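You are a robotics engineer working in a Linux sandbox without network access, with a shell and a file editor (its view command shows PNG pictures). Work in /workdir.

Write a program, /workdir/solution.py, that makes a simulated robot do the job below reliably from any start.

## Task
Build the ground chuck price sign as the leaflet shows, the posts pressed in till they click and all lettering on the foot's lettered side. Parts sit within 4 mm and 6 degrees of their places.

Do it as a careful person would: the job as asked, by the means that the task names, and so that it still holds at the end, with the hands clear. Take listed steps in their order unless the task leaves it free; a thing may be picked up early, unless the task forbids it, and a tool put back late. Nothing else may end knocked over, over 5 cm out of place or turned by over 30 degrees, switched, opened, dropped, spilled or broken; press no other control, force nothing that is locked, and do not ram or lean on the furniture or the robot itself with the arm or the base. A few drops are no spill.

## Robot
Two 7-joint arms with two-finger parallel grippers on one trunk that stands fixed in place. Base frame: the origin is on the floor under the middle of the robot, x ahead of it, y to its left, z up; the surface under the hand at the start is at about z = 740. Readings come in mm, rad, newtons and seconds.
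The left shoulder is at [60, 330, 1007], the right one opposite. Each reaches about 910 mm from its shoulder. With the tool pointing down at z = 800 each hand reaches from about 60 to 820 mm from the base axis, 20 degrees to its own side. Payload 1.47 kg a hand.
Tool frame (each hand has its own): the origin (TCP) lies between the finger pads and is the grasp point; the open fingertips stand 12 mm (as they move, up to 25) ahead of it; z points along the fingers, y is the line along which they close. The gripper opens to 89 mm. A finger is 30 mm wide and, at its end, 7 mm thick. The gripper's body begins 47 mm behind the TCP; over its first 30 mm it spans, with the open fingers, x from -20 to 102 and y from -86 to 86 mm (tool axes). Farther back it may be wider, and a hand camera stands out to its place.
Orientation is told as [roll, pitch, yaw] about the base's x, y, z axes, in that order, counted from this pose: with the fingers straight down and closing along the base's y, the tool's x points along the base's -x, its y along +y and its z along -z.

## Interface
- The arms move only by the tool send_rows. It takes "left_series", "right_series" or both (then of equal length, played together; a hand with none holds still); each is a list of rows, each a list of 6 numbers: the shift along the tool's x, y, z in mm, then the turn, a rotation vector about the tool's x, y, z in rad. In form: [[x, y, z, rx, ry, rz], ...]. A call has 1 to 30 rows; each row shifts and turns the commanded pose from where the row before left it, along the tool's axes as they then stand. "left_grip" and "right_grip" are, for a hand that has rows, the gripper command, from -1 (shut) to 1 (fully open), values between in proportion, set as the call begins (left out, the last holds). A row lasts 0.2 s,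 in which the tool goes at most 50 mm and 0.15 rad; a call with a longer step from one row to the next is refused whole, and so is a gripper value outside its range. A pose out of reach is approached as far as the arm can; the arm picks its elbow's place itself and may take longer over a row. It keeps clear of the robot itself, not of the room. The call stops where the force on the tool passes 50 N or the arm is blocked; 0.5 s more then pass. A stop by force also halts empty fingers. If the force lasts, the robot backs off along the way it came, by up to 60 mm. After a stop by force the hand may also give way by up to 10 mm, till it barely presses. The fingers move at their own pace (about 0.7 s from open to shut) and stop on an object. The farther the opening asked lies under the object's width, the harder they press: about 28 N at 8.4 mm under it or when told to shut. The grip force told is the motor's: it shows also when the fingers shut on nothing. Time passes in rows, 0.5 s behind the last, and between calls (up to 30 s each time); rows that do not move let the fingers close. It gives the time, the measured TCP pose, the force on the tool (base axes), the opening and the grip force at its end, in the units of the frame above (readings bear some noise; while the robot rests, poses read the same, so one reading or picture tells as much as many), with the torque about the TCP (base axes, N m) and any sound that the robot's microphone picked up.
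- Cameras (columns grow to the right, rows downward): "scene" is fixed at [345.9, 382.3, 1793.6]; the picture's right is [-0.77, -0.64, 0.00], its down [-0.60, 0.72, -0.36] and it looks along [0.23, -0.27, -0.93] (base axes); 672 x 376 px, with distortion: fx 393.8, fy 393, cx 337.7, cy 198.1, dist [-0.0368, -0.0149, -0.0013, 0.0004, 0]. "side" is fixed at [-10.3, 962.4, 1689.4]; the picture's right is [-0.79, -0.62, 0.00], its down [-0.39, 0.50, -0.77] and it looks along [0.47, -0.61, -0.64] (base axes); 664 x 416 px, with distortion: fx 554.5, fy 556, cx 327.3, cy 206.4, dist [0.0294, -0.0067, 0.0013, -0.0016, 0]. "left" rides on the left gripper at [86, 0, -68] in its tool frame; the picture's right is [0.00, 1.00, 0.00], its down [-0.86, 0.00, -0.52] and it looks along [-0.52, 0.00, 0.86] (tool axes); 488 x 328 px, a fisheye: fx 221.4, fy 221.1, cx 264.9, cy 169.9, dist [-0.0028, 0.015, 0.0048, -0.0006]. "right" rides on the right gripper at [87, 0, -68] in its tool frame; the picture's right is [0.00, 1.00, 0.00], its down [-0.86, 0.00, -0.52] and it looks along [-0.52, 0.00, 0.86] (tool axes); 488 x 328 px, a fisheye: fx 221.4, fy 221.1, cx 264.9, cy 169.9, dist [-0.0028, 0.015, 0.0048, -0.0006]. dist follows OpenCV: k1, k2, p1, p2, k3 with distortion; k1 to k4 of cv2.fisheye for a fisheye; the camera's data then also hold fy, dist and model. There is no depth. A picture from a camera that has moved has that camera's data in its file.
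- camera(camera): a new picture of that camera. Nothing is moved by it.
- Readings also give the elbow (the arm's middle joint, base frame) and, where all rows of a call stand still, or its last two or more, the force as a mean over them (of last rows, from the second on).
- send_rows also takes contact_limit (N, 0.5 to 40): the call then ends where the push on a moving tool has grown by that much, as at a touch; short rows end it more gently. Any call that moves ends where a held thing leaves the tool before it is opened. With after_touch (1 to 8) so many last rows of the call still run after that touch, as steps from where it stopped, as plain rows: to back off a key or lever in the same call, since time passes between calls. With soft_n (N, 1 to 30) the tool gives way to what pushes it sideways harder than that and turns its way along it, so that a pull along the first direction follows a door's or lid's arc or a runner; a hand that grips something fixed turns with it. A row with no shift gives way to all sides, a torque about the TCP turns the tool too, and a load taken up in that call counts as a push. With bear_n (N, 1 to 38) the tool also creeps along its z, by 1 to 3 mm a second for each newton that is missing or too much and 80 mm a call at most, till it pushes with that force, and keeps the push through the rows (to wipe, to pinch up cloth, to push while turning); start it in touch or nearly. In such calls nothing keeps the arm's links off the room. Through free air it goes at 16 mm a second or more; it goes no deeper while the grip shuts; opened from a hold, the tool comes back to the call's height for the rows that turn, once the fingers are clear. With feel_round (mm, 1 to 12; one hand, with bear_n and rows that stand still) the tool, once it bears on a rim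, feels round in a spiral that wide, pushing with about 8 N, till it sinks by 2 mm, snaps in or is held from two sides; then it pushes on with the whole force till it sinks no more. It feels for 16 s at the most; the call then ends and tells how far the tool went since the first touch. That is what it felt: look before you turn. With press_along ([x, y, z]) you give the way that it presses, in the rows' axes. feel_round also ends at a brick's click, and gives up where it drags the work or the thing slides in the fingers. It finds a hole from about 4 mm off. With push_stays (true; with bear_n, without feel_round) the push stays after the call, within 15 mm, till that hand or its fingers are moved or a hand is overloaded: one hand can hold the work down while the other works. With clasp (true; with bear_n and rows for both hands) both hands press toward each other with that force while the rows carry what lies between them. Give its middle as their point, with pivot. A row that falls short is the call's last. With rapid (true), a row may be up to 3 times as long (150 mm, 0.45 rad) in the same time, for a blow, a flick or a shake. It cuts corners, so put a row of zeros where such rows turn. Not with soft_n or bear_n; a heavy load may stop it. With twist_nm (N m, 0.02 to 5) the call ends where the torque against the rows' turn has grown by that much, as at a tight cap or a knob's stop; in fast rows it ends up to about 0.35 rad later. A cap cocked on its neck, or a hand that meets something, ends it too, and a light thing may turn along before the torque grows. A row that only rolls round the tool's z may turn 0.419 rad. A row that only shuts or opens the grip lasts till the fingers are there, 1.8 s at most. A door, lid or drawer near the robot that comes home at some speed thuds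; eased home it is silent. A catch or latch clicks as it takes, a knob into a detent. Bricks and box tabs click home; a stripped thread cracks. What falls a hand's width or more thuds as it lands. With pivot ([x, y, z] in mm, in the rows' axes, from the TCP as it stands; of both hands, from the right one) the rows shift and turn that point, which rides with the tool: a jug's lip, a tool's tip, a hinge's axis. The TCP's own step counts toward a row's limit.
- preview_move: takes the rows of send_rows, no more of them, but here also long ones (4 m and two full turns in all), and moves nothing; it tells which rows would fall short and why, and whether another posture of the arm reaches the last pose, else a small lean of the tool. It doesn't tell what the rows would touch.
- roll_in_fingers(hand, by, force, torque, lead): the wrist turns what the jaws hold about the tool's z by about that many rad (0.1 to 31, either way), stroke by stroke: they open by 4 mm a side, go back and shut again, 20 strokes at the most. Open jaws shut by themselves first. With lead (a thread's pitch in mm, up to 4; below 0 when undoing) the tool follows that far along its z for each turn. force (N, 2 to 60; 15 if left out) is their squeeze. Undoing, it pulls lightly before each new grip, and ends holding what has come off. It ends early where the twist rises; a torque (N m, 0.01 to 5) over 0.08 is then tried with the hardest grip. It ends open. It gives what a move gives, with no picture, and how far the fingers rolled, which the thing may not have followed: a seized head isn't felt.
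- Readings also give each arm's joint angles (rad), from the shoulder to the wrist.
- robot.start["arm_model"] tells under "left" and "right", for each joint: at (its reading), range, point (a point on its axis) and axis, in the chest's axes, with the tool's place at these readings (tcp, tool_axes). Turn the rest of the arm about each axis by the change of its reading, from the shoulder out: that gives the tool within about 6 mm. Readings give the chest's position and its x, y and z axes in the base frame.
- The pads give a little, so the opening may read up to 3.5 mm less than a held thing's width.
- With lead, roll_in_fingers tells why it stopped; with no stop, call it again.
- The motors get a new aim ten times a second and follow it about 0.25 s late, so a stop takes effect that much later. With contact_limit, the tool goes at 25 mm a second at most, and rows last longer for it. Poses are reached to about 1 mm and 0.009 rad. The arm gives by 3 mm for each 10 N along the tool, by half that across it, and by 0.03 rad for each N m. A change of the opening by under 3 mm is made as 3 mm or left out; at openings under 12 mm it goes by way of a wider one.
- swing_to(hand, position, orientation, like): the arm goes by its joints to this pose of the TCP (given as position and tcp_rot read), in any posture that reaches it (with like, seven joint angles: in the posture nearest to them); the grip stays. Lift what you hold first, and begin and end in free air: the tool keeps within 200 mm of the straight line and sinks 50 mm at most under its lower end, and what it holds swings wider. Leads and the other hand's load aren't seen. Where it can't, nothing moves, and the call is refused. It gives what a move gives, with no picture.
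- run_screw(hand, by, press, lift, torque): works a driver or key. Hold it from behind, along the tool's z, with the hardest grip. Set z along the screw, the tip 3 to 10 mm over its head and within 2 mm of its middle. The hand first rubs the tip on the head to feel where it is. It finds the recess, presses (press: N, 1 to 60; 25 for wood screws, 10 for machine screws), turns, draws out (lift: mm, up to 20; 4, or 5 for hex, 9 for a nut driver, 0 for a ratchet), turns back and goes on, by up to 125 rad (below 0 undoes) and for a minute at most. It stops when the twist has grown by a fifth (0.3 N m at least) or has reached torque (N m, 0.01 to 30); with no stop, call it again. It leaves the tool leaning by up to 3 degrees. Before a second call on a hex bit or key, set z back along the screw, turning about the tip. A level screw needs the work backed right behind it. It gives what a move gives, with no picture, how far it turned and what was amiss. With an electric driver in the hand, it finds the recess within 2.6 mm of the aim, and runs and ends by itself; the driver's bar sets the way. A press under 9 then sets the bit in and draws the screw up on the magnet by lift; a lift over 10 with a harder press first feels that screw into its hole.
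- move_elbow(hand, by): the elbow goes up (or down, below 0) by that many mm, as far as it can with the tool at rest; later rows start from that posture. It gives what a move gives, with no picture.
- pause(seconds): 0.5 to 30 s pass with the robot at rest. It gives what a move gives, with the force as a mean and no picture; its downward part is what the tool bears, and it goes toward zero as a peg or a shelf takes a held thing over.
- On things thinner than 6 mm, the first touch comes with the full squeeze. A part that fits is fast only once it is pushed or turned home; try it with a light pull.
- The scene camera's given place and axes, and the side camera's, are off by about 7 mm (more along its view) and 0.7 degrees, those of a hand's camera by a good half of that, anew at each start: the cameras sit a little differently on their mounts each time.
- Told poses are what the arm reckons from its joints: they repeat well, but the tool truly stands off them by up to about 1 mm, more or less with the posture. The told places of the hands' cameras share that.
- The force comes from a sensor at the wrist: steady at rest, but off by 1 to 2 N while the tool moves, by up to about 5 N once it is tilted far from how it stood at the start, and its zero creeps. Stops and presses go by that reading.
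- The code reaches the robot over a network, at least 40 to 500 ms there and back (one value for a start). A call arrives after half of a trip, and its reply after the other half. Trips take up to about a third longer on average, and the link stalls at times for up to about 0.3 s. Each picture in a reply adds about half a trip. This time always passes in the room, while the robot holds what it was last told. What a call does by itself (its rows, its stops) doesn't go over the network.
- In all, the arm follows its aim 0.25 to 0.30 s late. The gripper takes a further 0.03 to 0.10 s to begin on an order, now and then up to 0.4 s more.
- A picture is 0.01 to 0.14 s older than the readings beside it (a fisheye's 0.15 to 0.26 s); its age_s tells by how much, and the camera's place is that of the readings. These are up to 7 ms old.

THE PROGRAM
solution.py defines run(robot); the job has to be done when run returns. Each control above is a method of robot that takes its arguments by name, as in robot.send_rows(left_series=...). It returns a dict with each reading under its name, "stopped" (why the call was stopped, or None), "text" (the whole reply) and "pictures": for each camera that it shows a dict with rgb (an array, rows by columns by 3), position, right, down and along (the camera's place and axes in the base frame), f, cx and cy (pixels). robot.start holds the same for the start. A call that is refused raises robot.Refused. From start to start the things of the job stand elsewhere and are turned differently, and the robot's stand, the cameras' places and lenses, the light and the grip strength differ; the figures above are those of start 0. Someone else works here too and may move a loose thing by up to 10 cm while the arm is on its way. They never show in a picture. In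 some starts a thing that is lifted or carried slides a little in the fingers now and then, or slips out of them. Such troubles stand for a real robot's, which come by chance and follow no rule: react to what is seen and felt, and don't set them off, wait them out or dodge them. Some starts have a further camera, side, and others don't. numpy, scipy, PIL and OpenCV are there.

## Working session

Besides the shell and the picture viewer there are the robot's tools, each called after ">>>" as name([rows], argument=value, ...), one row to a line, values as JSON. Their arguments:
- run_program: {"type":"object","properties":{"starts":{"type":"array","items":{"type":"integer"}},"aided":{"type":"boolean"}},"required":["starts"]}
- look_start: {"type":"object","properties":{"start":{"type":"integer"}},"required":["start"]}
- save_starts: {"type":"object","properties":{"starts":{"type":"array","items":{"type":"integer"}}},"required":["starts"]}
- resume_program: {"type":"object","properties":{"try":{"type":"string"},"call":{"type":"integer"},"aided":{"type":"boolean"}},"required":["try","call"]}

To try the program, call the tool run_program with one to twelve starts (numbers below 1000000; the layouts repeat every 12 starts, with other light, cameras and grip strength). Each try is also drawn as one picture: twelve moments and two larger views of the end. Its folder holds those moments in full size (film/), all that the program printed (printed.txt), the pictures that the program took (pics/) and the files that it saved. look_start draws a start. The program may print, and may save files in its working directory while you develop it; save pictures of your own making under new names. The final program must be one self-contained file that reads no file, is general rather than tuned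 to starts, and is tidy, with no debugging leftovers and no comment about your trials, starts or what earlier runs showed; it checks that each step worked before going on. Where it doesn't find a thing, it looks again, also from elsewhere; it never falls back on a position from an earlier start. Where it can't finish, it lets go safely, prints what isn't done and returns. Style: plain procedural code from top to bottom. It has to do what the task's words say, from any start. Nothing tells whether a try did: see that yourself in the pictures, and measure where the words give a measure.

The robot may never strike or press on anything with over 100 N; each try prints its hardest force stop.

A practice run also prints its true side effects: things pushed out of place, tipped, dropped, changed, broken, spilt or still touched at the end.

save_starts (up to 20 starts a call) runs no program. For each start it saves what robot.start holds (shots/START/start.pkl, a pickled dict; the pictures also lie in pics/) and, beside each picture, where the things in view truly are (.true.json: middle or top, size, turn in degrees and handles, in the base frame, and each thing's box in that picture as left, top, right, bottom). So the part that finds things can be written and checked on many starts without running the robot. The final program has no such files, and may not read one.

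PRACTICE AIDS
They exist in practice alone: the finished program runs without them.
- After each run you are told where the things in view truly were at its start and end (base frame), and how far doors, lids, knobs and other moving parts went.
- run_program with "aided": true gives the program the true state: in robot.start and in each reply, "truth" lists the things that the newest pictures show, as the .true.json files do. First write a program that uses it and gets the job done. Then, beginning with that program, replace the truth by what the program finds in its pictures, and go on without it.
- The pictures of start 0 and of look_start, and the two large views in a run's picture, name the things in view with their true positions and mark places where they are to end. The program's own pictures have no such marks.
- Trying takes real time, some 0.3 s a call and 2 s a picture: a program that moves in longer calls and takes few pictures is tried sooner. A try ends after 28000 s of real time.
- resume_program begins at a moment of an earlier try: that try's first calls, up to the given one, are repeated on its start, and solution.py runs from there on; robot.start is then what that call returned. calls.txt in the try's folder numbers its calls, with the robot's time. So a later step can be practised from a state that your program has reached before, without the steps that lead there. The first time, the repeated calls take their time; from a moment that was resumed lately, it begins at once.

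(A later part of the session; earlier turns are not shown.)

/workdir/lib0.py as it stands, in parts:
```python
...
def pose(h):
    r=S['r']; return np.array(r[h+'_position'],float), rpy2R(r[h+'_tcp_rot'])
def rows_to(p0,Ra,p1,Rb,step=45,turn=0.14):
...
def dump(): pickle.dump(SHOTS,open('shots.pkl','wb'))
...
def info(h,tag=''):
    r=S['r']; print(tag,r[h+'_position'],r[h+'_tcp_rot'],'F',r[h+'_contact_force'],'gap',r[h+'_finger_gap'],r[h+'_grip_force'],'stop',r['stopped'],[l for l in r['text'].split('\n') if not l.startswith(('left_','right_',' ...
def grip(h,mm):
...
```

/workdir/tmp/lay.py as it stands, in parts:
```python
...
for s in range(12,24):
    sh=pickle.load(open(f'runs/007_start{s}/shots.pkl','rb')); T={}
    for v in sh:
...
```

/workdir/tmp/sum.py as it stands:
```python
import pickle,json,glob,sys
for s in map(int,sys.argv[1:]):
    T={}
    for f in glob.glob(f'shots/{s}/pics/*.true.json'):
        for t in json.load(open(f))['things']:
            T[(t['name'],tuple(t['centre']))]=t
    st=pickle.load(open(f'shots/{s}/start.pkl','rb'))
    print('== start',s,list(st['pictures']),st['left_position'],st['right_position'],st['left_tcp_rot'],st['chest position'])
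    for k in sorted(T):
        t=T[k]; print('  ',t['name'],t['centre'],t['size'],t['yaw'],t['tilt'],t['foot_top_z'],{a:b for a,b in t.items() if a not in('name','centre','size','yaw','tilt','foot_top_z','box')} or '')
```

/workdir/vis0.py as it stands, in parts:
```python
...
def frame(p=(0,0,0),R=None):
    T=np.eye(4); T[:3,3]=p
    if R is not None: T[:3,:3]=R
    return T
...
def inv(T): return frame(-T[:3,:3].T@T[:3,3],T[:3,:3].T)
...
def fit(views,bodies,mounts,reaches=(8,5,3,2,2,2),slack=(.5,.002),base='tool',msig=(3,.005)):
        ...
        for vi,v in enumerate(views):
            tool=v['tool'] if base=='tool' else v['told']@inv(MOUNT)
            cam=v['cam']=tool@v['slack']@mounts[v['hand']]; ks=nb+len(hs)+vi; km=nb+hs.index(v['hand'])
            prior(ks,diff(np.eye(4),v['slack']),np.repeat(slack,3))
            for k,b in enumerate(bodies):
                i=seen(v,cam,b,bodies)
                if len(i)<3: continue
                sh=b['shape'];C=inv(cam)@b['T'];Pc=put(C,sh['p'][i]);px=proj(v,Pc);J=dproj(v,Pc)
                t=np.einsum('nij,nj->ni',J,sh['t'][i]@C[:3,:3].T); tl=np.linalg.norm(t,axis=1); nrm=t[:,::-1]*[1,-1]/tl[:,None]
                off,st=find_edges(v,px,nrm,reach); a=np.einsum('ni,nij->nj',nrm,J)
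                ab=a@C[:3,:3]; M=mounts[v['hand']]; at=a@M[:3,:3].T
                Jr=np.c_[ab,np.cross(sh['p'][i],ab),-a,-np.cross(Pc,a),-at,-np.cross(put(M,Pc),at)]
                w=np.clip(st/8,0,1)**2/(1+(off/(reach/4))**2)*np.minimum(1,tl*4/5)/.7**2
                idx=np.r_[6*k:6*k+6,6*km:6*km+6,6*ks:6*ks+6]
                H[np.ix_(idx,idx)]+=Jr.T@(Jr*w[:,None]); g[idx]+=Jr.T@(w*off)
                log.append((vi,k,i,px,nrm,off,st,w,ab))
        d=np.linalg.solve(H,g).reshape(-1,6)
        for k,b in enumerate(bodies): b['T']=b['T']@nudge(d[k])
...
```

View /workdir/tmp/b.png

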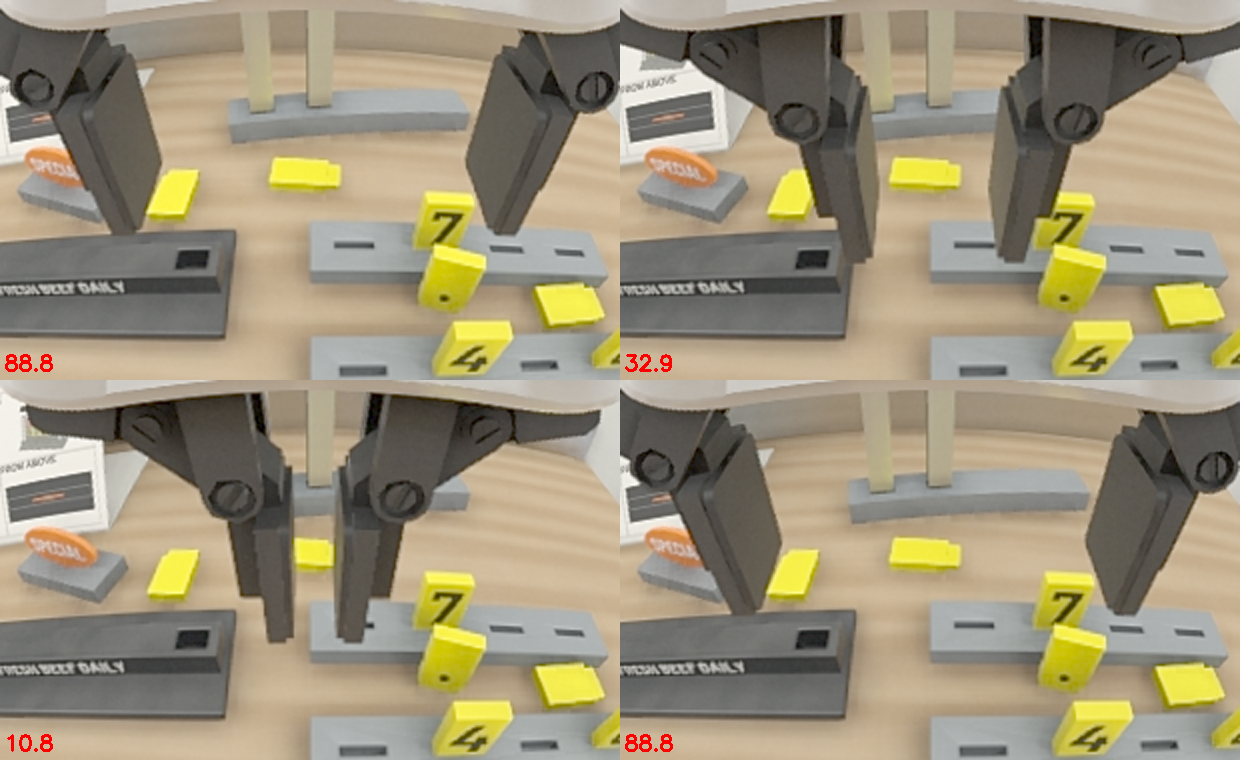

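```bash
mkdir -p /workdir/src && cd /workdir && python tmp/sum.py 6 | grep holder; cat tmp/c3.py | head -20; cat > src/a_geometry.py <<'E'
"""Builds the ground chuck price sign with two arms and their hand cameras.

Lengths are in mm, angles in rad, poses are 4 x 4 matrices in the base frame. A part's own frame has
X along its width, Y through its thickness and Z up from its lower end; its lettering faces -Y.
"""
from itertools import product
from types import SimpleNamespace as Record

import cv2
import numpy as np
from numpy.linalg import inv, norm
from scipy import ndimage
from scipy.spatial.transform import Rotation

HANDS = ('left', 'right')
OTHER = {'left': 'right', 'right': 'left'}
TABLE = 740.0
OPEN = 88.8
X, Y, Z = np.eye(3)

S = Record()  # what the robot knows at present; filled in by begin()


class Setback(Exception):
    """A step did not work out and has to be tried anew."""


# ---------------------------------------------------------------- poses and boxes

def pose(at=(0, 0, 0), turn=(0, 0, 0)):
    """Poses from places and rotation vectors."""
    at, turn = np.broadcast_arrays(np.asarray(at, float), np.asarray(turn, float))
    T = np.zeros((at.size // 3, 4, 4))
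    T[:, :3, :3] = Rotation.from_rotvec(np.array(turn).reshape(-1, 3)).as_matrix()
    T[:, :3, 3] = at.reshape(-1, 3)
    T[:, 3, 3] = 1
    return T.reshape(at.shape[:-1] + (4, 4))


def axes_pose(at, x, y, z):
    T = np.eye(4)
    T[:3] = np.c_[x, y, z, at]
    return T


def put(T, points):
    return points @ T[..., :3, :3].swapaxes(-1, -2) + T[..., None, :3, 3]


def step_between(A, B):
    """The shift and turn, in A's axes, that lead from A to B."""
    D = inv(A) @ B
    return np.r_[D[:3, 3], Rotation.from_matrix(D[:3, :3]).as_rotvec()]


def unit(v):
    return v / np.maximum(norm(v, axis=-1, keepdims=True), 1e-9)


FACING_AWAY = pose(turn=np.pi * Z)
POINTING_DOWN = pose(turn=np.pi * Y)


def box(x, y, z):
    """A box from a width or a span per axis: its pose, then a row of half sizes and a rounding radius."""
    spans = np.array([(-s / 2, s / 2) if np.isscalar(s) else s for s in (x, y, z)], float)
    return np.vstack([pose(spans.mean(1)), np.r_[np.ptp(spans, axis=1) / 2, 0]])


def rods(a, b, radius):
    """Rounded boxes along the stretches from a to b."""
    z = unit(b - a)
    x = unit(np.cross(z, [0.31, 0.57, 0.76]))
    out = np.zeros(a.shape[:-1] + (5, 4))
    out[..., :3, :] = np.stack([x, np.cross(z, x), z, (a + b) / 2], -1)
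    out[..., 3, 3] = 1
    out[..., 4, 2] = norm(b - a, axis=-1) / 2
    out[..., 4, 3] = radius
    return out


def placed(T, boxes):
    frames = T[..., None, :, :] @ boxes[..., :4, :]
    return np.concatenate([frames, np.broadcast_to(boxes[..., 4:, :], frames.shape[:-2] + (1, 4))], -2)


def corners(boxes):
    signs = np.array(list(product((-1, 1), repeat=3)))
    return put(boxes[:, :4], signs * boxes[:, None, 4, :3]).reshape(-1, 3)


def distance_to(points, boxes):
    """Distances from points to boxes, with the boxes on the last axis; negative inside."""
    local = np.einsum('...mi,mij->...mj', points[..., None, :] - boxes[:, :3, 3], boxes[:, :3, :3])
    over = abs(local) - boxes[:, 4, :3]
    return norm(np.maximum(over, 0), axis=-1) + np.minimum(over.max(-1), 0) - boxes[:, 4, 3]


def gaps(a, b):
    """The widest separation of each pair of boxes along their 15 separating axes."""
    R = a[:, :3, :3].swapaxes(1, 2) @ b[:, :3, :3]
    d = np.einsum('ni,nij->nj', b[:, :3, 3] - a[:, :3, 3], a[:, :3, :3])
    own, theirs = np.broadcast_to(np.eye(3), R.shape), R.swapaxes(1, 2)
    crossed = np.cross(own[:, :, None], theirs[:, None]).reshape(-1, 9, 3)
    axes = np.concatenate([own, theirs, unit(crossed + 1e-6)], 1)
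    apart = abs(axes @ d[..., None]) - abs(axes) @ a[:, 4, :3, None] - abs(axes @ R) @ b[:, 4, :3, None]
    return apart.max((1, 2)) - a[:, 4, 3] - b[:, 4, 3]


def clearance(moving, fixed, most=30.0):
    """For each set of moving boxes, how far it stays from the fixed ones, up to `most`."""
    sets = moving.reshape((-1,) + moving.shape[-3:])
    out = np.full(len(sets), float(most))
    for first in range(0, len(sets), 200):
        some = sets[first:first + 200]
        radius = norm(some[..., 4, :3], axis=-1) + some[..., 4, 3]
        n, k, m = np.nonzero(distance_to(some[..., :3, 3], fixed) - radius[..., None] < most)
        if len(n):
            np.minimum.at(out, first + n, gaps(some[n, k], fixed[m]))
    return out.reshape(moving.shape[:-3])


def blocked(eye, points, boxes, pad=0.0):
    """Which points have one of the boxes between them and the eye."""
    out = np.zeros(len(points), bool)
    for b in boxes:
        half = b[4, :3] + b[4, 3] + pad
        start = (eye - b[:3, 3]) @ b[:3, :3]
        way = (points - eye) @ b[:3, :3]
        way[abs(way) < 1e-9] = 1e-9
        t0, t1 = (-half - start) / way, (half - start) / way
        enter, leave = np.minimum(t0, t1).max(1), np.maximum(t0, t1).min(1)
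        out |= (enter < leave) & (enter > 0) & (enter < 1)
    return out
E
cat > src/b_shapes.py <<'E'


# ---------------------------------------------------------------- shapes of the parts and of the hand

def edge_rows(points, along, face_a, face_b, widths, is_rim=False):
    return [np.r_[p, along, face_a, face_b, widths, is_rim] for p in points]


def spread(half, step=4.0):
    """Places along an edge that keep off its corners."""
    return np.linspace(2 - half, half - 2, int(2 * half / step)) if half >= step else np.zeros(1)


def box_edges(boxes, outlined):
    """Points on the outer edges of the outlined boxes, with each edge's direction and its two faces."""
    rows = []
    for b, a, su, sv in product(outlined, range(3), (-1, 1), (-1, 1)):
        u, v, half = (a + 1) % 3, (a + 2) % 3, b[4, :3]
        along, face_u, face_v = b[:3, a], su * b[:3, u], sv * b[:3, v]
        points = b[:3, 3] + half[u] * face_u + half[v] * face_v + spread(half[a], max(4, half[a] / 14))[:, None] * along
        beside = points + 0.2 * np.array([face_u + face_v, face_u - face_v, face_v - face_u])[:, None]
        if half[a] > 2.7:
            free = distance_to(beside, boxes).min((0, 2)) > 0
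            rows += edge_rows(points[free], along, face_u, face_v, 2 * half[[v, u]])
    return rows


def rim_edges(x, z, width, depth):
    """Points on the rim of a pocket that opens upward."""
    rows = []
    for (out, along, reach, length), side in product(((X, Y, width, depth), (Y, X, depth, width)), (-1, 1)):
        points = [x, 0, z] + side * out * reach / 2 + spread(length / 2)[:, None] * along
        rows += edge_rows(points, along, Z, -side * out, (50, 50), True)
    return rows


def oval_edges(width, height, middle, thickness):
    rows = []
    for a, side in product(np.radians(np.arange(-70, 251, 8)), (-1, 1)):
        point = [width / 2 * np.cos(a), side * thickness / 2, middle + height / 2 * np.sin(a)]
        out = unit(np.array([height * np.cos(a), 0, width * np.sin(a)]))
        rows += edge_rows([point], np.cross(Y, out), side * Y, out, (height, thickness))
    return rows


def shape(colours, boxes, more_edges=(), outlined=slice(None), text=None):
    """A kind of thing. Its first box is the one to grip; `text` spans its lettering as (half width, z from, z to)."""
    boxes = np.array(boxes)
    ends = corners(boxes)
    edges = np.array(box_edges(boxes, boxes[outlined]) + list(more_edges))
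    return Record(colours=colours, boxes=boxes, edges=edges, text=text, middle=(ends.min(0) + ends.max(0)) / 2,
                  size=np.ptp(ends, axis=0))


SOCKETS = (-115, 115)
SLOTS = {'$': -80, '3': -40, '.': 0, '9': 40, '8': 80}
SHAPES = {
    'foot': shape(['black'], [box(270.6, 32, (12, 36)), box(280, 100, (0, 12))],
                  [row for x in SOCKETS for row in rim_edges(x, 34, 24.6, 18.6)], text=(70, 17, 31)),
    'post': shape(['grey', 'white', 'black'], [box(24, 18, (0, 161))]),
    'rail': shape(['black'], [box(204, 18, (0, 22)), box(218, 6, (3, 22))],
                  [row for x in SLOTS.values() for row in rim_edges(x, 20, 30.6, 6.6)], text=(60, 5, 17)),
    'tile': shape(['yellow'], [box(36, 12, (12, 64)), box(30, 6, (0, 12))], text=(15, 15, 61)),
    'panel': shape(['red'], [box(218, 6, (0, 52))], text=(90, 16, 38)),
    'bar': shape(['black'], [box(264, 27, (0, 20)), box(37, 18.6, (20, 30))], rim_edges(0, 28, 20.6, 6.6)),
    'flag': shape(['orange'], [box(64, 6, (16.5, 50.5)), box(20, 6, (0, 12)), box(96, 6, (25.5, 41.5)),
                               box(30, 6, (13, 54))], oval_edges(104, 43, 33.5, 6), slice(1, 2), text=(34, 27, 40)),
    'spare panel': shape(['blue'], [box(218, 6, (0, 52))]),
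    'tile holder': shape(['grey'], [box(260, 50, (0, 20))]),
    'post holder': shape(['grey'], [box(260, 50, (0, 28))]),
    'panel holder': shape(['grey'], [box(250, 50, (0, 16))]),
    'flag holder': shape(['grey'], [box(120, 50, (0, 20))]),
}


def tip(gap):
    """How far the fingertips stand ahead of the TCP at this opening."""
    return np.sqrt(55 ** 2 - (gap / 2 - 9) ** 2) - 30


def hand_boxes(gap):
    """The gripper in its tool frame: the fingers first, then their links, the camera and the housing."""
    g, t = gap / 2, tip(gap)
    fingers = [box(width, (side * (g + inner), side * (g + outer)), (t - back, t - front))
               for width, inner, outer, back, front in ((31, 0, 7.5, 40, 0), (31, 0, 12, 40, 14), (38, 1, 25, 58, 29))
               for side in (-1, 1)]
    links = [box(38, (side * 2, side * (g + 42)), (-77, t - 47)) for side in (-1, 1)]
    return np.array(fingers + links + [box((20, 103), 56, (-100, -47)), box(78, 112, (-155, -76))])
E
cat > src/c_camera.py <<'E'


# ---------------------------------------------------------------- hand cameras and fitting shapes to their pictures

SIGHT = unit(np.array([-0.517, 0, 0.856]))
MOUNT = axes_pose([86.5, 0, -67.6], Y, np.cross(SIGHT, Y), SIGHT)


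def project(view, points):
    """Pixels of points that are given in a fisheye camera's own axes."""
    off_axis = np.hypot(points[..., 0], points[..., 1]) + 1e-9
    angle = np.arctan2(off_axis, points[..., 2])
    scale = angle * np.polyval(view.lens, np.minimum(angle, 1.3) ** 2) / off_axis
    return points[..., :2] * scale[..., None] * view.focal + view.centre


def pixel_rays(view, pixels):
    flat = (pixels - view.centre) / view.focal
    angle = radius = norm(flat, axis=-1, keepdims=True) + 1e-9
    for _ in range(6):
        angle = radius / np.polyval(view.lens, angle ** 2)
    return np.concatenate([np.sin(angle) * flat / radius, np.cos(angle)], -1)


def in_picture(view, pixels):
    height, width = view.rgb.shape[:2]
    u, v = pixels[..., 0], pixels[..., 1]
    return (u > 5) & (u < width - 6) & (v > 5) & (v < height - 24) & (norm(pixels - view.centre, axis=-1) < 238)


def sample(picture, pixels):
    grid = pixels.reshape(len(pixels), -1, 2).astype(np.float32)
    values = cv2.remap(picture, grid, None, cv2.INTER_LINEAR, borderMode=cv2.BORDER_REPLICATE)
    return values.reshape(pixels.shape[:-1] + picture.shape[2:])


def make_view(hand, picture, tool, robot_boxes):
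    """A picture with all that is needed to measure in it. `slack` takes up the error of the told tool pose."""
    rgb = picture['rgb'].astype(np.float32) / 255
    return Record(hand=hand, rgb=rgb, light=rgb ** 2, tool=tool, slack=np.eye(4), robot=robot_boxes, labels=None,
                  focal=np.array([picture['f'], picture['fy']]), centre=np.array([picture['cx'], picture['cy']]),
                  lens=np.r_[picture['dist'][::-1], 1])


def camera_of(view):
    return view.tool @ view.slack @ S.mount[view.hand]


def thing(kind, T):
    return Record(kind=kind, shape=SHAPES[kind], T=T, sign=None, sided=False, quality=0.0)


def boxes_of(things):
    return np.concatenate([np.zeros((0, 5, 4))] + [placed(t.T, t.shape.boxes) for t in things])


def nearest_edges(view, pixels, normals, reach):
    """How far along each normal the picture's nearest strong edge lies, and its contrast."""
    steps = np.arange(-reach - 3, reach + 3.01, 0.5)
    across = np.arange(-2, 3)[:, None, None] * (normals[:, ::-1] * [1, -1])[:, None, None]
    profile = sample(view.light, pixels[:, None, None] + steps[:, None] * normals[:, None, None] + across).mean(1)
    slope, contrast = (norm(ndimage.gaussian_filter1d(p, 1.5, axis=1, order=1), axis=-1)
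                       for p in (profile, 295 * np.sqrt(profile)))
    peak = (slope[:, 1:-1] >= slope[:, :-2]) & (slope[:, 1:-1] > slope[:, 2:]) & (abs(steps[1:-1]) <= reach)
    k = (np.sqrt(contrast[:, 1:-1]) * peak * np.exp(-0.5 * (steps[1:-1] / reach) ** 2)).argmax(1) + 1
    n = np.arange(len(pixels))
    before, at, after = slope[n, k - 1], slope[n, k], slope[n, k + 1]
    offset = steps[k] + np.clip(0.25 * (before - after) / np.minimum(before - 2 * at + after, -1e-6), -0.5, 0.5)
    return offset, contrast[n, k] * peak.any(1)


def visible_edges(view, item, screens):
    """The edge points of a thing that should show in a view."""
    edges, camera = item.shape.edges, camera_of(view)
    to_eye = (inv(item.T) @ camera)[:3, 3] - edges[:, :3]
    pixel_size = norm(to_eye, axis=1) / view.focal[0]
    along, face_a, face_b = ((unit(to_eye) * edges[:, k:k + 3]).sum(1) for k in (3, 6, 9))
    is_rim = edges[:, 14] > 0
    is_crease = (face_a > 0) & (face_b > 0) & ~is_rim
    shown = np.where(is_rim, face_a > 0.25, (face_a > 0) | (face_b > 0)) & (abs(along) < 0.95)
    shown &= ~is_crease | (np.minimum(face_a * edges[:, 12], face_b * edges[:, 13]) > 4.5 * pixel_size)
    shown &= in_picture(view, project(view, put(inv(camera) @ item.T, edges[:, :3])))
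    edges = edges[shown]
    points = put(item.T, edges[:, :3] + 0.4 * edges[:, 6:9] + 0.4 * edges[:, 9:12] * (1 - edges[:, 14:]))
    eye = camera[:3, 3]
    hidden = blocked(eye, points, boxes_of([item])) | blocked(eye, points, screens, 0.3)
    return edges[~(hidden | blocked(eye, points, view.robot, 2.0))]


def edge_terms(view, to_camera, edges, reach):
    """Offsets between drawn and seen edges, their weights, and how they change as the points move in camera axes."""
    points = put(to_camera, edges[:, :3])
    pixels = project(view, points)
    slopes = np.stack([project(view, points + 0.01 * axis) - pixels for axis in (X, Y, Z)], -1) / 0.01
    tangent = np.einsum('nij,nj->ni', slopes, edges[:, 3:6] @ to_camera[:3, :3].T)
    normals = unit(tangent[:, ::-1] * [1, -1])
    offset, contrast = nearest_edges(view, pixels, normals, reach)
    worth = np.minimum(1, 0.8 * norm(tangent, axis=1))
    weight = 2 * worth * np.clip(contrast / 8, 0, 1) ** 2 / (1 + (4 * offset / reach) ** 2)
    return Record(offset=offset, weight=weight, worth=worth, points=points, pixels=pixels,
                  pull=np.einsum('ni,nij->nj', normals, slopes))


def motion_rows(T, terms):
    """How the offsets change as the frame whose pose in camera axes is T shifts and turns along its own axes."""
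    pull = terms.pull @ T[:3, :3]
    return np.c_[pull, np.cross(put(inv(T), terms.points), pull)]


def screens_near(item, eyes, others):
    """Those boxes of other things that may stand between a thing and one of the eyes."""
    boxes = boxes_of([t for t in others if t is not item])
    middle = np.broadcast_to(put(item.T, item.shape.middle), (len(eyes), 3))
    sights = rods(middle, np.array(eyes), norm(item.shape.size) / 2)
    return boxes[clearance(boxes[:, None], sights) < 10] if len(boxes) else boxes


def fit(views, groups, others=(), reaches=(6, 4, 3, 2, 2), slack=0.0):
    """Moves groups of things until their edges lie on the edges in the views, and notes how well each then fits.

    A group is (things, doubt): its things move as one, about the middle of the first, and `doubt` gives how far
    it may be off along and about that thing's axes. With `slack` each view's pose may give by that much too.
    """
    items = [t for things, _ in groups for t in things]
    eyes = [camera_of(v)[:3, 3] for v in views]
    screens = {id(t): screens_near(t, eyes, [o for o in others if all(o is not i for i in items)]) for t in items}
    doubts = [d for _, d in groups] + [np.repeat([slack, slack / 250], 3) + 1e-5] * len(views)
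    stiffness = 1 / np.concatenate(doubts).astype(float) ** 2
    moved = np.zeros(len(stiffness))
    for reach in reaches:
        H, g = np.diag(stiffness), -stiffness * moved
        for k, (things, _) in enumerate(groups):
            pivot = things[0].T @ pose(things[0].shape.middle)
            for item in things:
                around = np.concatenate([screens[id(item)], boxes_of([t for t in items if t is not item])])
                found = expected = 0.0
                for n, view in enumerate(views, len(groups)):
                    edges, from_base = visible_edges(view, item, around), inv(camera_of(view))
                    if len(edges) < 3:
                        continue
                    terms = edge_terms(view, from_base @ item.T, edges, reach)
                    J = np.c_[motion_rows(from_base @ pivot, terms), -motion_rows(inv(S.mount[view.hand]), terms)]
                    index = np.r_[6 * k:6 * k + 6, 6 * n:6 * n + 6]
                    H[np.ix_(index, index)] += J.T @ (J * terms.weight[:, None])
                    g[index] += J.T @ (terms.weight * terms.offset)
                    found, expected = found + terms.weight.sum() / 2, expected + terms.worth.sum()
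                item.quality, item.seen = found / (expected + 3), expected
        change = np.linalg.solve(H, g)
        moved += change
        for (things, _), d in zip(groups, change.reshape(-1, 6)):
            pivot = things[0].T @ pose(things[0].shape.middle)
            for item in things:
                item.T = pivot @ pose(d[:3], d[3:]) @ inv(pivot) @ item.T
        for view, d in zip(views, change.reshape(-1, 6)[len(groups):]):
            view.slack = view.slack @ pose(d[:3], d[3:])
E
cat > build.py <<'E'
import glob
open('/workdir/sign.py','w').write(''.join(open(f).read() for f in sorted(glob.glob('/workdir/src/*.py'))))
E
python build.py && python -c "
import sign
for k,s in sign.SHAPES.items(): print(k,len(s.edges),s.size)"
```

```text
   tile holder [514.0, -166.0, 750.0] [260.0, 50.0, 20.0] -80.0 0 [740.0, 760.0] 
   tile holder [633.0, -130.0, 750.0] [260.0, 50.0, 20.0] -90.0 0 [740.0, 760.0] 
import sys; sys.path.insert(0,'/workdir')
from vis0 import *
np.set_printoptions(suppress=True,linewidth=200)
FOOT=shape([box(280,100,(0,12)),box(270.6,32,(12,36))],[(s*115,0,34,24.6,18.6) for s in(-1,1)])
TH=shape([box(260,50,(0,20))]); PH=shape([box(250,50,(0,16))])
TILE=shape([box(36,12,(12,64)),box(30,6,(0,12))])
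POST=shape([box(24,18,(0,161))]); POH=shape([box(260,50,(0,28))])
for gam,fs,dk in((2,.99,0),(2,.995,0),(2,1.005,0),(2,1.01,0),(2,1,.01),(2,1,-.01)):
    CFG['gamma']=gam
    sh=load('runs/004_start0/shots.pkl'); views=sh[:1]+sh[8:]
    for v in views: v["f"]*=fs; v["fy"]*=fs; v["dist"]=v["dist"]+[dk,0,0,0]
    B=[body('foot',FOOT,608,100,740,-90),body('th1',TH,528,-230,740,-90),body('th2',TH,633,-230,740,-90),body('poh',POH,830,-145,740,-82),
       body('four',TILE,528,-198,749,-90,(1,1,1,.02,.02,.02)),body('six',TILE,528,-326,749,-90,(1,1,1,.02,.02,.02)),body('seven',TILE,633,-198,749,-90,(1,1,1,.02,.02,.02)),body('point',TILE,588,-197,740,-106),
       body('p1',POST,817,-51,748,-82,(.1,.1,.1,.002,.002,.002)),body('p2',POST,825,-110,748,-82,(1,1,1,.02,.02,.02))]
    for n,x,y,yaw in(('dollar',381,-215,12),('nine',710,24,-95),('eight',730,-96,175)):
        b=body(n,TILE,x,y,746,yaw,(3,.3,3,.001,.05,.001),turn([np.pi/2,0,0])); b['T']=b['T']@frame([0,0,-32]); B.append(b)
    M={'right':MOUNT.copy()}
    log=fit(views,B,M,(12,10,8,6,5,4,3,3,3,3),slack=(1,.003))
    print(fs,dk,'mount',diff(MOUNT,M['right']).round(4),M['right'][:3,3].round(2))
    sl=np.array([np.r_[v['tool'][:3,:3]@v['slack'][:3,3],diff(np.eye(4),v['slack'])[3:]*1000] for v in views]); print(sl.std(0).round(2)); print(sl[:,0].round(1))
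foot 360 [280. 100.  36.]
post 152 [ 24.  18. 161.]
rail 252 [218.  18.  22.]
tile 128 [36. 12. 64.]
panel 168 [218.   6.  52.]
bar 202 [264.  27.  30.]
flag 118 [96.  6. 54.]
spare panel 168 [218.   6.  52.]
tile holder 176 [260.  50.  20.]
post holder 184 [260.  50.  28.]
panel holder 176 [250.  50.  16.]
flag holder 180 [120.  50.  20.]
```

```bash
cd /workdir && cat > dev.py <<'E'
import sys; sys.path.insert(0,'/workdir')
import pickle, numpy as np, cv2, sign
from sign import *
np.set_printoptions(suppress=True,linewidth=200,precision=2)
def tool_of(r,h):
    T=pose(r[h+'_position']); T[:3,:3]=Rotation.from_euler('xyz',r[h+'_tcp_rot']).as_matrix()@POINTING_DOWN[:3,:3]; return T
def load(path):
    V=[]; T={}
    for s in pickle.load(open(path,'rb')):
        h=s['hand']; r=s['read']; tool=tool_of(r,h); o=OTHER[h]
        v=make_view(h,s,tool,np.concatenate([placed(tool,hand_boxes(r[h+'_finger_gap'])),placed(tool_of(r,o),hand_boxes(r[o+'_finger_gap']))])); v.gap=r[h+'_finger_gap']; v.read=r; v.tag=s['tag']; V.append(v)
        for t in s['truth'] or []: T[(t['name'],tuple(round(c/8) for c in t['centre']))]=t
    return V,list(T.values())
def kind_of(n):
    for a,b in(('holder',n),('round','spare panel'),('panel','panel'),('tile','tile'),('post','post'),('rail','rail'),('bar','bar'),('flag','flag'),('foot','foot'),('leaflet','leaflet')):
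        if a in n: return b
def true_thing(t):
    k=kind_of(t['name'])
    if k not in SHAPES: return None
    T=pose(t['centre'],np.radians(t['yaw'])*Z)@pose(turn=np.radians(t['tilt'])*X)@pose(-SHAPES[k].middle)
    b=thing(k,T); b.name=t['name']; return b
def overlay(v,things,sc=2,crop=None,gam=.7):
    im=cv2.resize((255*v.rgb[:,:,::-1]**gam).astype(np.uint8),None,fx=sc,fy=sc,interpolation=cv2.INTER_CUBIC)
    for t in things:
        e=visible_edges(v,t,boxes_of([o for o in things if o is not t]))
        if len(e)<1: continue
        tm=edge_terms(v,inv(camera_of(v))@t.T,e,2)
        for p,w in zip(tm.pixels,tm.weight/tm.worth): cv2.circle(im,tuple(int(round(x*16)) for x in (p+.5)*sc-.5),11,(0,255,0) if w>.6 else (255,0,255),-1,cv2.LINE_AA,4)
    return np.ascontiguousarray(im[::-1,::-1])
def mont(ims,cols,out='/workdir/tmp/a.png'):
    ims=list(ims)
    while len(ims)%cols: ims.append(np.zeros_like(ims[0]))
    cv2.imwrite(out,np.vstack([np.hstack(ims[i:i+cols]) for i in range(0,len(ims),cols)]))
E
cat > tmp/m1.py <<'E'
from dev import *
out={}
for s in range(12,24):
    V,TR=load(f'runs/007_start{s}/shots.pkl'); th=[b for b in map(true_thing,TR) if b]
    fixed=[b for b in th if b.kind=='foot' or (b.kind in('tile holder','panel holder') and b.T[0,3] in(528,633,508))]
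    S.mount={h:MOUNT.copy() for h in HANDS}
    for h in HANDS:
        vs=[v for v in V if v.hand==h]; n=len(vs)
        st=1/np.r_[[5]*3,[.008]*3,np.tile([.7]*3+[.002]*3,n)]**2; moved=np.zeros(len(st))
        for reach in(12,10,8,6,4,3,2,2,2):
            H=np.diag(st); g=-st*moved
            for k,v in enumerate(vs,1):
                for b in fixed:
                    e=visible_edges(v,b,boxes_of([o for o in th if o is not b]))
                    if len(e)<3: continue
                    t=edge_terms(v,inv(camera_of(v))@b.T,e,reach)
                    J=-np.c_[motion_rows(np.eye(4),t),motion_rows(inv(S.mount[h]),t)]; i=np.r_[:6,6*k:6*k+6]
                    H[np.ix_(i,i)]+=J.T@(J*t.weight[:,None]); g[i]+=J.T@(t.weight*t.offset)
            d=np.linalg.solve(H,g); moved+=d; d=d.reshape(-1,6); S.mount[h]=S.mount[h]@pose(d[0,:3],d[0,3:])
            for v,x in zip(vs,d[1:]): v.slack=v.slack@pose(x[:3],x[3:])
        m=moved.reshape(-1,6)
        print(s,h,S.mount[h][:3,3],step_between(MOUNT,S.mount[h])[3:]*1000,'slack sd',m[1:,:3].std(0),m[1:,3:].std(0)*1000)
        out[s,h]=S.mount[h]
pickle.dump(out,open('tmp/mounts.pkl','wb'))
print(np.mean([m[:3,3] for m in out.values()],0))
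E
PYTHONPATH=. python tmp/m1.py
```

```text
Traceback (most recent call last):
  File "/workdir/tmp/m1.py", line 1, in <module>
    from dev import *
  File "/workdir/dev.py", line 2, in <module>
    import pickle, numpy as np, cv2, sign
ModuleNotFoundError: No module named 'cv2'
```

```bash
cd /workdir && echo $PYTHONPATH; cat > py <<'E'
#!/bin/bash
cd /workdir; python build.py; PYTHONPATH=/workdir:$PYTHONPATH python "$@"
E
chmod +x py; time ./py tmp/m1.py
```

```text
12 left [ 84.93  -2.44 -65.08] [0.77 9.19 3.84] slack sd [0.2  0.14 0.13] [0.43 0.49 0.45]
12 right [ 81.92   1.79 -65.03] [-4.73  5.55  4.46] slack sd [0.22 0.34 0.41] [0.77 0.9  0.55]
13 left [ 91.88  -2.2  -72.4 ] [-4.48 -2.36  0.61] slack sd [0.25 0.27 0.2 ] [0.49 0.44 0.65]
13 right [ 91.77   2.62 -62.8 ] [-5.58 -3.65 -2.57] slack sd [0.26 0.2  0.11] [0.29 0.31 0.77]
14 left [ 90.04  -0.61 -74.  ] [-3.46 -1.39  5.64] slack sd [0.23 0.17 0.2 ] [0.28 0.45 0.49]
14 right [ 87.57   3.21 -63.44] [ 3.27 -0.78 -0.67] slack sd [0.33 0.25 0.23] [0.81 0.7  0.63]
15 left [ 92.38  -4.17 -72.79] [2.34 0.72 1.  ] slack sd [0.32 0.26 0.15] [0.55 0.53 0.68]
15 right [ 82.72  -0.8  -68.18] [ 9.18 -8.16  0.58] slack sd [0.27 0.21 0.22] [0.41 0.59 0.55]
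16 left [ 88.38   2.34 -68.08] [-5.89  2.73  3.28] slack sd [0.27 0.22 0.25] [0.48 0.7  0.72]
16 right [ 87.06  -3.66 -68.96] [ 5.91 -2.57  7.08] slack sd [0.22 0.23 0.21] [0.63 0.56 0.43]
17 left [ 85.87   3.26 -69.59] [ 4.79  6.96 -7.25] slack sd [0.22 0.21 0.27] [0.49 0.5  0.55]
17 right [ 86.27  -0.4  -64.32] [-1.82 -3.79  7.91] slack sd [0.28 0.48 0.27] [0.93 0.81 0.83]
18 left [ 81.55  -3.35 -59.57] [-7.39 -6.49  2.6 ] slack sd [0.3  0.2  0.24] [0.53 0.61 0.38]
18 right [ 84.45   1.16 -58.79] [3.62 2.39 2.47] slack sd [0.2  0.32 0.09] [0.43 0.34 0.34]
19 left [ 86.63   3.66 -63.31] [ 1.46 -0.08 -3.12] slack sd [0.29 0.39 0.23] [0.68 0.64 0.98]
19 right [ 89.77  -2.34 -71.33] [ 2.26 -1.39  0.37] slack sd [0.34 0.31 0.2 ] [0.77 0.43 0.36]
20 left [ 85.24  -0.51 -65.2 ] [-7.17 -8.82 -0.42] slack sd [0.35 0.34 0.23] [0.78 0.63 0.6 ]
20 right [ 87.74   2.64 -75.69] [0.76 3.89 1.43] slack sd [0.38 0.52 0.21] [0.91 0.55 0.45]
21 left [ 85.43  -1.53 -66.44] [-2.95 -2.37  0.39] slack sd [0.26 0.29 0.17] [0.55 0.72 0.86]
21 right [ 84.75   5.4  -67.76] [ 1.99 -8.05  2.44] slack sd [0.28 0.24 0.22] [0.54 0.55 0.77]
22 left [ 86.21  -0.99 -70.96] [-2.3  -2.91 -1.02] slack sd [0.21 0.35 0.18] [0.84 0.42 0.77]
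22 right [ 91.76   4.6  -75.9 ] [-1.26 -1.19 -2.35] slack sd [0.21 0.13 0.17] [0.33 0.45 0.49]
23 left [ 91.38  -0.83 -75.26] [-0.6  -1.71  6.38] slack sd [0.26 0.27 0.21] [0.49 0.63 0.8 ]
23 right [ 84.43   0.66 -67.93] [-0.06  2.54  0.17] slack sd [0.2  0.26 0.24] [0.57 0.41 0.33]
[ 87.09   0.31 -68.03]
real	0m23.532s
user	0m23.390s
sys	0m0.170s
```

```bash
cd /workdir && cat > tmp/m2.py <<'E'
from dev import *
M=pickle.load(open('tmp/mounts.pkl','rb'))
def fedges(gap,p):
    g,t=gap/2,tip(gap); rows=[]; ids=[]
    for s in(-1,1):
        for k,(a,b) in enumerate((([p[0],g+p[1],t-33],[p[0],g+p[1],t-4]),([-11,g+p[1],t+p[2]],[11,g+p[1],t+p[2]]),([p[3],g+2.5,t+p[2]],[p[3],g+4.5,t+p[2]]),([15,g+p[4],t-11],[15,g+p[4],t-3]),([15,g+p[5],t-26],[15,g+p[5],t-18]))):
            a,b=np.array(a)*[1,s,1],np.array(b)*[1,s,1]; n=max(2,int(norm(b-a)/2.5))
            for q in np.linspace(a,b,n): rows.append(np.r_[q,unit(b-a)]); ids.append(k)
    return np.array(rows),np.array(ids)
D={}
for s in range(12,24):
    V,_=load(f'runs/007_start{s}/shots.pkl')
    for h in HANDS: D[s,h]=[v for v in V if v.hand==h][:6]
p=np.array([-15,0,0,15,7,12.])
for it,reach in enumerate((5,4,3,2,2,2)):
    H=np.eye(6)*1; gg=np.zeros(6); res={}
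    for key,vs in D.items():
        for v in vs:
            e,ids=fedges(88.8,p); t=edge_terms(v,inv(M[key]),e,reach); pull=t.pull@inv(M[key])[:3,:3]
            J=np.stack([((fedges(88.8,p+d)[0]-e)[:,:3]*pull).sum(1) for d in np.eye(6)],1)
            H+=J.T@(J*t.weight[:,None]); gg+=J.T@(t.weight*t.offset)
    p+=np.linalg.solve(H,gg); print(p)
for sig in((5,.005),):
  errs=[]
  for key,vs in D.items():
    m=MOUNT.copy(); st=1/np.repeat(sig,3)**2; moved=np.zeros(6); e,ids=fedges(88.8,p)
    for reach in(16,12,9,6,4,3,2,2):
        H=np.diag(st); g=-st*moved
        for v in vs:
            t=edge_terms(v,inv(m),e,reach); J=-motion_rows(np.eye(4),t); w=t.weight/len(vs); H+=J.T@(J*w[:,None]); g+=J.T@(w*t.offset)
        d=np.linalg.solve(H,g); moved+=d; m=m@pose(d[:3],d[3:])
    P=np.array([[0,0,20],[0,0,150.]]); er=put(m@inv(M[key]),P)-P; errs.append(er.ravel()); print(key,er.ravel(),step_between(M[key],m)[3:]*1000,round(np.sqrt((t.weight*t.offset**2).sum()/t.weight.sum()),2))
  print(np.mean(errs,0),np.std(errs,0))
E
./py tmp/m2.py
```

```text
[-15.15   0.08  -0.79  14.73   7.29  11.56]
[-15.91   0.41  -0.48  14.06   7.38  11.26]
[-16.62   0.71  -0.06  13.56   7.4   11.09]
[-17.28   0.98   0.36  13.13   7.39  11.09]
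[-17.85   1.2    0.71  12.77   7.37  11.1 ]
[-18.35   1.41   1.    12.46   7.37  11.11]
(12, 'left') [-0.65 -0.8  -0.18 -0.67 -1.47 -0.18] [-0.16 -6.47  0.8 ] 0.27
(12, 'right') [-0.57 -0.57  0.07  0.06 -0.86  0.06] [ 4.81 -3.06  0.72] 0.21
(13, 'left') [-0.24 -0.85 -0.37  0.3  -0.65 -0.37] [ 4.1   2.18 -0.7 ] 0.25
(13, 'right') [-0.27 -0.5   0.25  0.46 -0.25  0.24] [ 5.66  2.77 -0.76] 0.24
(14, 'left') [-0.22 -0.94 -0.34  0.13 -0.72 -0.34] [ 2.7   2.65 -1.09] 0.24
(14, 'right') [-0.32 -0.19 -0.22 -0.64 -0.03 -0.22] [-2.44  1.11  0.6 ] 0.22
(15, 'left') [-0.38 -0.91  0.09 -0.68 -0.95  0.09] [-2.31 -0.51  0.32] 0.2
(15, 'right') [-0.15 -0.65  0.45 -1.24 -0.01  0.44] [-8.41  6.69 -1.66] 0.24
(16, 'left') [-0.3  -0.53  0.37  0.45 -0.64  0.36] [ 5.77 -0.72 -0.4 ] 0.22
(16, 'right') [-0.04 -0.7   0.45 -0.74 -0.56  0.44] [-5.31  2.89 -2.57] 0.22
(17, 'left') [-0.49 -0.51 -0.1  -1.05 -1.   -0.1 ] [-4.31 -6.43  3.33] 0.24
(17, 'right') [-0.19 -0.76  0.49  0.05 -0.43  0.49] [ 1.85  4.81 -3.11] 0.21
(18, 'left') [ 0.86 -0.16  0.04  1.73 -0.39  0.04] [ 6.68  3.35 -8.91] 0.49
(18, 'right') [-0.34  0.23  0.06 -0.65  0.14  0.06] [-2.4  -0.85  0.07] 0.19
(19, 'left') [-0.62 -0.42  0.68 -0.71 -0.4   0.68] [-0.75  0.15  0.12] 0.21
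(19, 'right') [ 0.25 -0.33  0.58 -0.02 -0.3   0.58] [-2.09  0.67 -0.75] 0.22
(20, 'left') [-0.35 -0.77  0.35  0.55 -0.08  0.35] [ 6.85  7.28 -1.67] 0.19
(20, 'right') [ 0.36  0.15  0.25  0.16 -0.    0.24] [-1.57 -1.72  0.55] 0.23
(21, 'left') [-0.39 -0.89 -0.02  0.02 -0.66 -0.02] [ 3.16  2.07 -0.05] 0.22
(21, 'right') [ 0.24 -0.47  0.69 -0.02  0.24  0.69] [-2.03  7.82 -2.47] 0.22
(22, 'left') [-0.46 -0.27  0.   -0.19  0.04  0.  ] [2.   2.79 0.04] 0.2
(22, 'right') [ 0.25 -0.4  -0.07  0.33 -0.22 -0.07] [0.6  1.26 0.56] 0.24
(23, 'left') [-0.42 -0.63 -0.24 -0.42 -0.5  -0.24] [ 0.03  3.01 -2.93] 0.26
(23, 'right') [-0.18 -0.4   0.23 -0.16 -0.52  0.23] [ 0.16 -1.61  0.8 ] 0.2
[-0.19 -0.51  0.15 -0.12 -0.43  0.14] [0.35 0.31 0.31 0.62 0.4  0.31]
```

```bash
cd /workdir && python - <<'E'
s=open('tmp/m2.py').read()
s=s.replace("H=np.eye(6)*1; gg","H=np.diag([1,1e9,1,1,1,1.]); gg").replace("for it,reach in enumerate((5,4,3,2,2,2))","for it,reach in enumerate((4,3,2,2,2,2,2))")
s=s.replace("    for h in HANDS: D[s,h]=[v for v in V if v.hand==h][:6]","    for h in HANDS:\n        vs=[v for v in V if v.hand==h][:6]; vs[0].light=np.mean([v.light for v in vs],0); D[s,h]=vs[:1]")
a=s.index("for sig in")
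s=s[:a]+'''
errs=[]
for key,vs in D.items():
    v=vs[0]; st=1/np.repeat((5,.004),3)**2; e,ids=fedges(88.8,p); best=[]
    for d0 in product((-6,0,6),repeat=3):
        m=MOUNT@pose(d0)
        for reach in(8,6,4,3,2,2):
            t=edge_terms(v,inv(m),e,reach); J=-motion_rows(np.eye(4),t); w=t.weight
            d=np.linalg.solve(np.diag(st)+J.T@(J*w[:,None]),J.T@(w*t.offset)-st*step_between(MOUNT,m)); m=m@pose(d[:3],d[3:])
        best.append((w.mean()/2,m))
    q,m=max(best,key=lambda b:b[0])
    P=np.array([[0,0,20],[0,0,150.]]); er=put(m@inv(M[key]),P)-P; errs.append(er.ravel()); print(key,er.ravel(),round(q,2),sum(b[0]>q-.02 for b in best))
print(np.mean(errs,0),np.std(errs,0))
'''
open('tmp/m2.py','w').write(s)
E
./py tmp/m2.py
```

```text
[-14.98  -0.    -0.89  14.31   7.23  11.73]
[-15.     0.    -1.1   14.45   7.3   11.68]
[-15.05   0.    -1.15  14.51   7.31  11.63]
[-15.1    0.    -1.2   14.56   7.32  11.56]
[-15.14   0.    -1.23  14.61   7.32  11.47]
[-15.18   0.    -1.26  14.64   7.33  11.4 ]
[-15.22   0.    -1.28  14.67   7.33  11.33]
(12, 'left') [-0.66 -0.72 -0.06 -0.69 -1.42 -0.06] 0.76 4
(12, 'right') [-0.51 -0.61  0.22  0.08 -0.97  0.22] 0.83 6
(13, 'left') [-0.43 -0.76 -0.02  0.15 -0.6  -0.02] 0.81 7
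(13, 'right') [-0.44 -0.56  0.34  0.31 -0.32  0.33] 0.85 6
(14, 'left') [-0.36 -0.89 -0.01  0.03 -0.67 -0.01] 0.83 6
(14, 'right') [-0.43 -0.27 -0.18 -0.79 -0.14 -0.18] 0.84 8
(15, 'left') [-0.6  -0.79  0.41 -0.84 -0.8   0.41] 0.84 6
(15, 'right') [-0.14 -0.59  0.63 -1.26  0.07  0.62] 0.83 7
(16, 'left') [-0.4  -0.59  0.54  0.37 -0.76  0.54] 0.83 6
(16, 'right') [-0.13 -0.58  0.61 -0.84 -0.42  0.61] 0.84 7
(17, 'left') [-0.55 -0.6   0.13 -1.13 -1.12  0.13] 0.84 7
(17, 'right') [-0.25 -0.71  0.53 -0.01 -0.39  0.53] 0.84 5
(18, 'left') [-0.48 -0.3   0.18  0.43  0.19  0.18] 0.8 2
(18, 'right') [-0.38  0.19 -0.01 -0.77  0.04 -0.01] 0.84 2
(19, 'left') [-0.66 -0.51  0.72 -0.78 -0.53  0.72] 0.81 5
(19, 'right') [ 0.11 -0.26  0.84 -0.12 -0.2   0.84] 0.83 10
(20, 'left') [-0.37 -0.72  0.45  0.52  0.    0.45] 0.82 4
(20, 'right') [ 0.27  0.09  0.69  0.12 -0.14  0.69] 0.84 7
(21, 'left') [-0.43 -0.83  0.12 -0.04 -0.6   0.12] 0.83 4
(21, 'right') [ 0.2  -0.57  0.82 -0.06  0.13  0.82] 0.84 9
(22, 'left') [-0.53 -0.23  0.29 -0.24  0.04  0.29] 0.84 7
(22, 'right') [ 0.07 -0.5   0.31  0.21 -0.35  0.31] 0.84 6
(23, 'left') [-0.56 -0.56  0.1  -0.55 -0.47  0.1 ] 0.81 6
(23, 'right') [-0.2  -0.41  0.4  -0.18 -0.56  0.4 ] 0.83 9
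[-0.33 -0.51  0.34 -0.25 -0.42  0.33] [0.26 0.26 0.29 0.51 0.41 0.29]
```

```bash
cd /workdir && cat >> src/c_camera.py <<'E'


def finger_outline(gap):
    """Points and directions along the outline of the fingers, as their own camera sees it."""
    g, t = gap / 2, tip(gap) - 1.4
    lines = [([-14.8, g, t - 32], [-14.8, g, t - 3]), ([-11, g, t], [11, g, t]), ([14.8, g + 2.5, t], [14.8, g + 4.5, t]),
             ([15.3, g + 7.3, t - 10], [15.3, g + 7.3, t - 2]), ([15.3, g + 11.6, t - 25], [15.3, g + 11.6, t - 17])]
    lines = np.concatenate([np.array(lines) * [1, side, 1] for side in (-1, 1)])
    return np.array([np.r_[p, unit(b - a)] for a, b in lines for p in np.linspace(a, b, max(2, int(norm(b - a) / 2.5)))])


def find_mount(views, gap):
    """Where a camera truly sits on its hand, from the outline of the fingers in several of its views."""
    blend = Record(**{**vars(views[0]), 'light': np.mean([v.light for v in views], 0)})
    outline, stiffness, results = finger_outline(gap), 1 / np.repeat([5, 0.004], 3) ** 2, []
    for guess in product((-9, -3, 3, 9), repeat=3):
        mount = MOUNT @ pose(guess)
        for reach in (8, 6, 4, 3, 2, 2):
            terms = edge_terms(blend, inv(mount), outline, reach)
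            J = -motion_rows(np.eye(4), terms)
            d = np.linalg.solve(np.diag(stiffness) + J.T @ (J * terms.weight[:, None]),
                                J.T @ (terms.weight * terms.offset) - stiffness * step_between(MOUNT, mount))
            mount = mount @ pose(d[:3], d[3:])
        results.append((terms.weight.mean(), mount))
    return max(results, key=lambda r: r[0])[1]
E
cat > tmp/m3.py <<'E'
from dev import *
V,TR=load('runs/004_start0/shots.pkl')
for v in V[:8]:
    m=find_mount([v],v.gap); print(v.gap,m[:3,3],put(inv(m),np.array([0,0,20.])))
M=pickle.load(open('tmp/mounts.pkl','rb')); errs=[]; out={}
for s in range(12,24):
    V,_=load(f'runs/007_start{s}/shots.pkl')
    for h in HANDS:
        m=out[s,h]=find_mount([v for v in V if v.hand==h][:6],88.8); P=np.array([[0,0,20],[0,0,150.]]); errs.append((put(m@inv(M[s,h]),P)-P).ravel())
print(np.mean(errs,0),np.std(errs,0),np.abs(errs).max(0)); pickle.dump(out,open('tmp/fmounts.pkl','wb'))
E
time ./py tmp/m3.py
```

```text
88.8 [ 86.6    2.48 -69.04] [[ -2.63  28.07 120.99]]
66.7 [ 86.44   2.44 -68.9 ] [[ -2.59  28.06 120.78]]
43.9 [ 86.64   2.64 -69.19] [[ -2.68  28.05 121.14]]
32.9 [ 86.57   2.5  -69.04] [[ -2.65  28.03 120.98]]
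22.1 [ 87.28   2.41 -69.8 ] [[ -2.64  28.28 121.99]]
10.8 [ 84.79   2.24 -66.73] [[ -2.52  27.76 118.06]]
0.0 [ 82.41 -12.94 -73.24] [[ 13.01  22.26 122.43]]
88.8 [ 86.65   2.5  -69.12] [[ -2.63  28.07 121.09]]
[-0.02 -0.51  0.16  0.03 -0.41  0.16] [0.26 0.26 0.29 0.51 0.4  0.29] [0.58 0.89 0.66 0.98 1.4  0.66]
real	0m8.874s
user	0m8.849s
sys	0m0.176s
```

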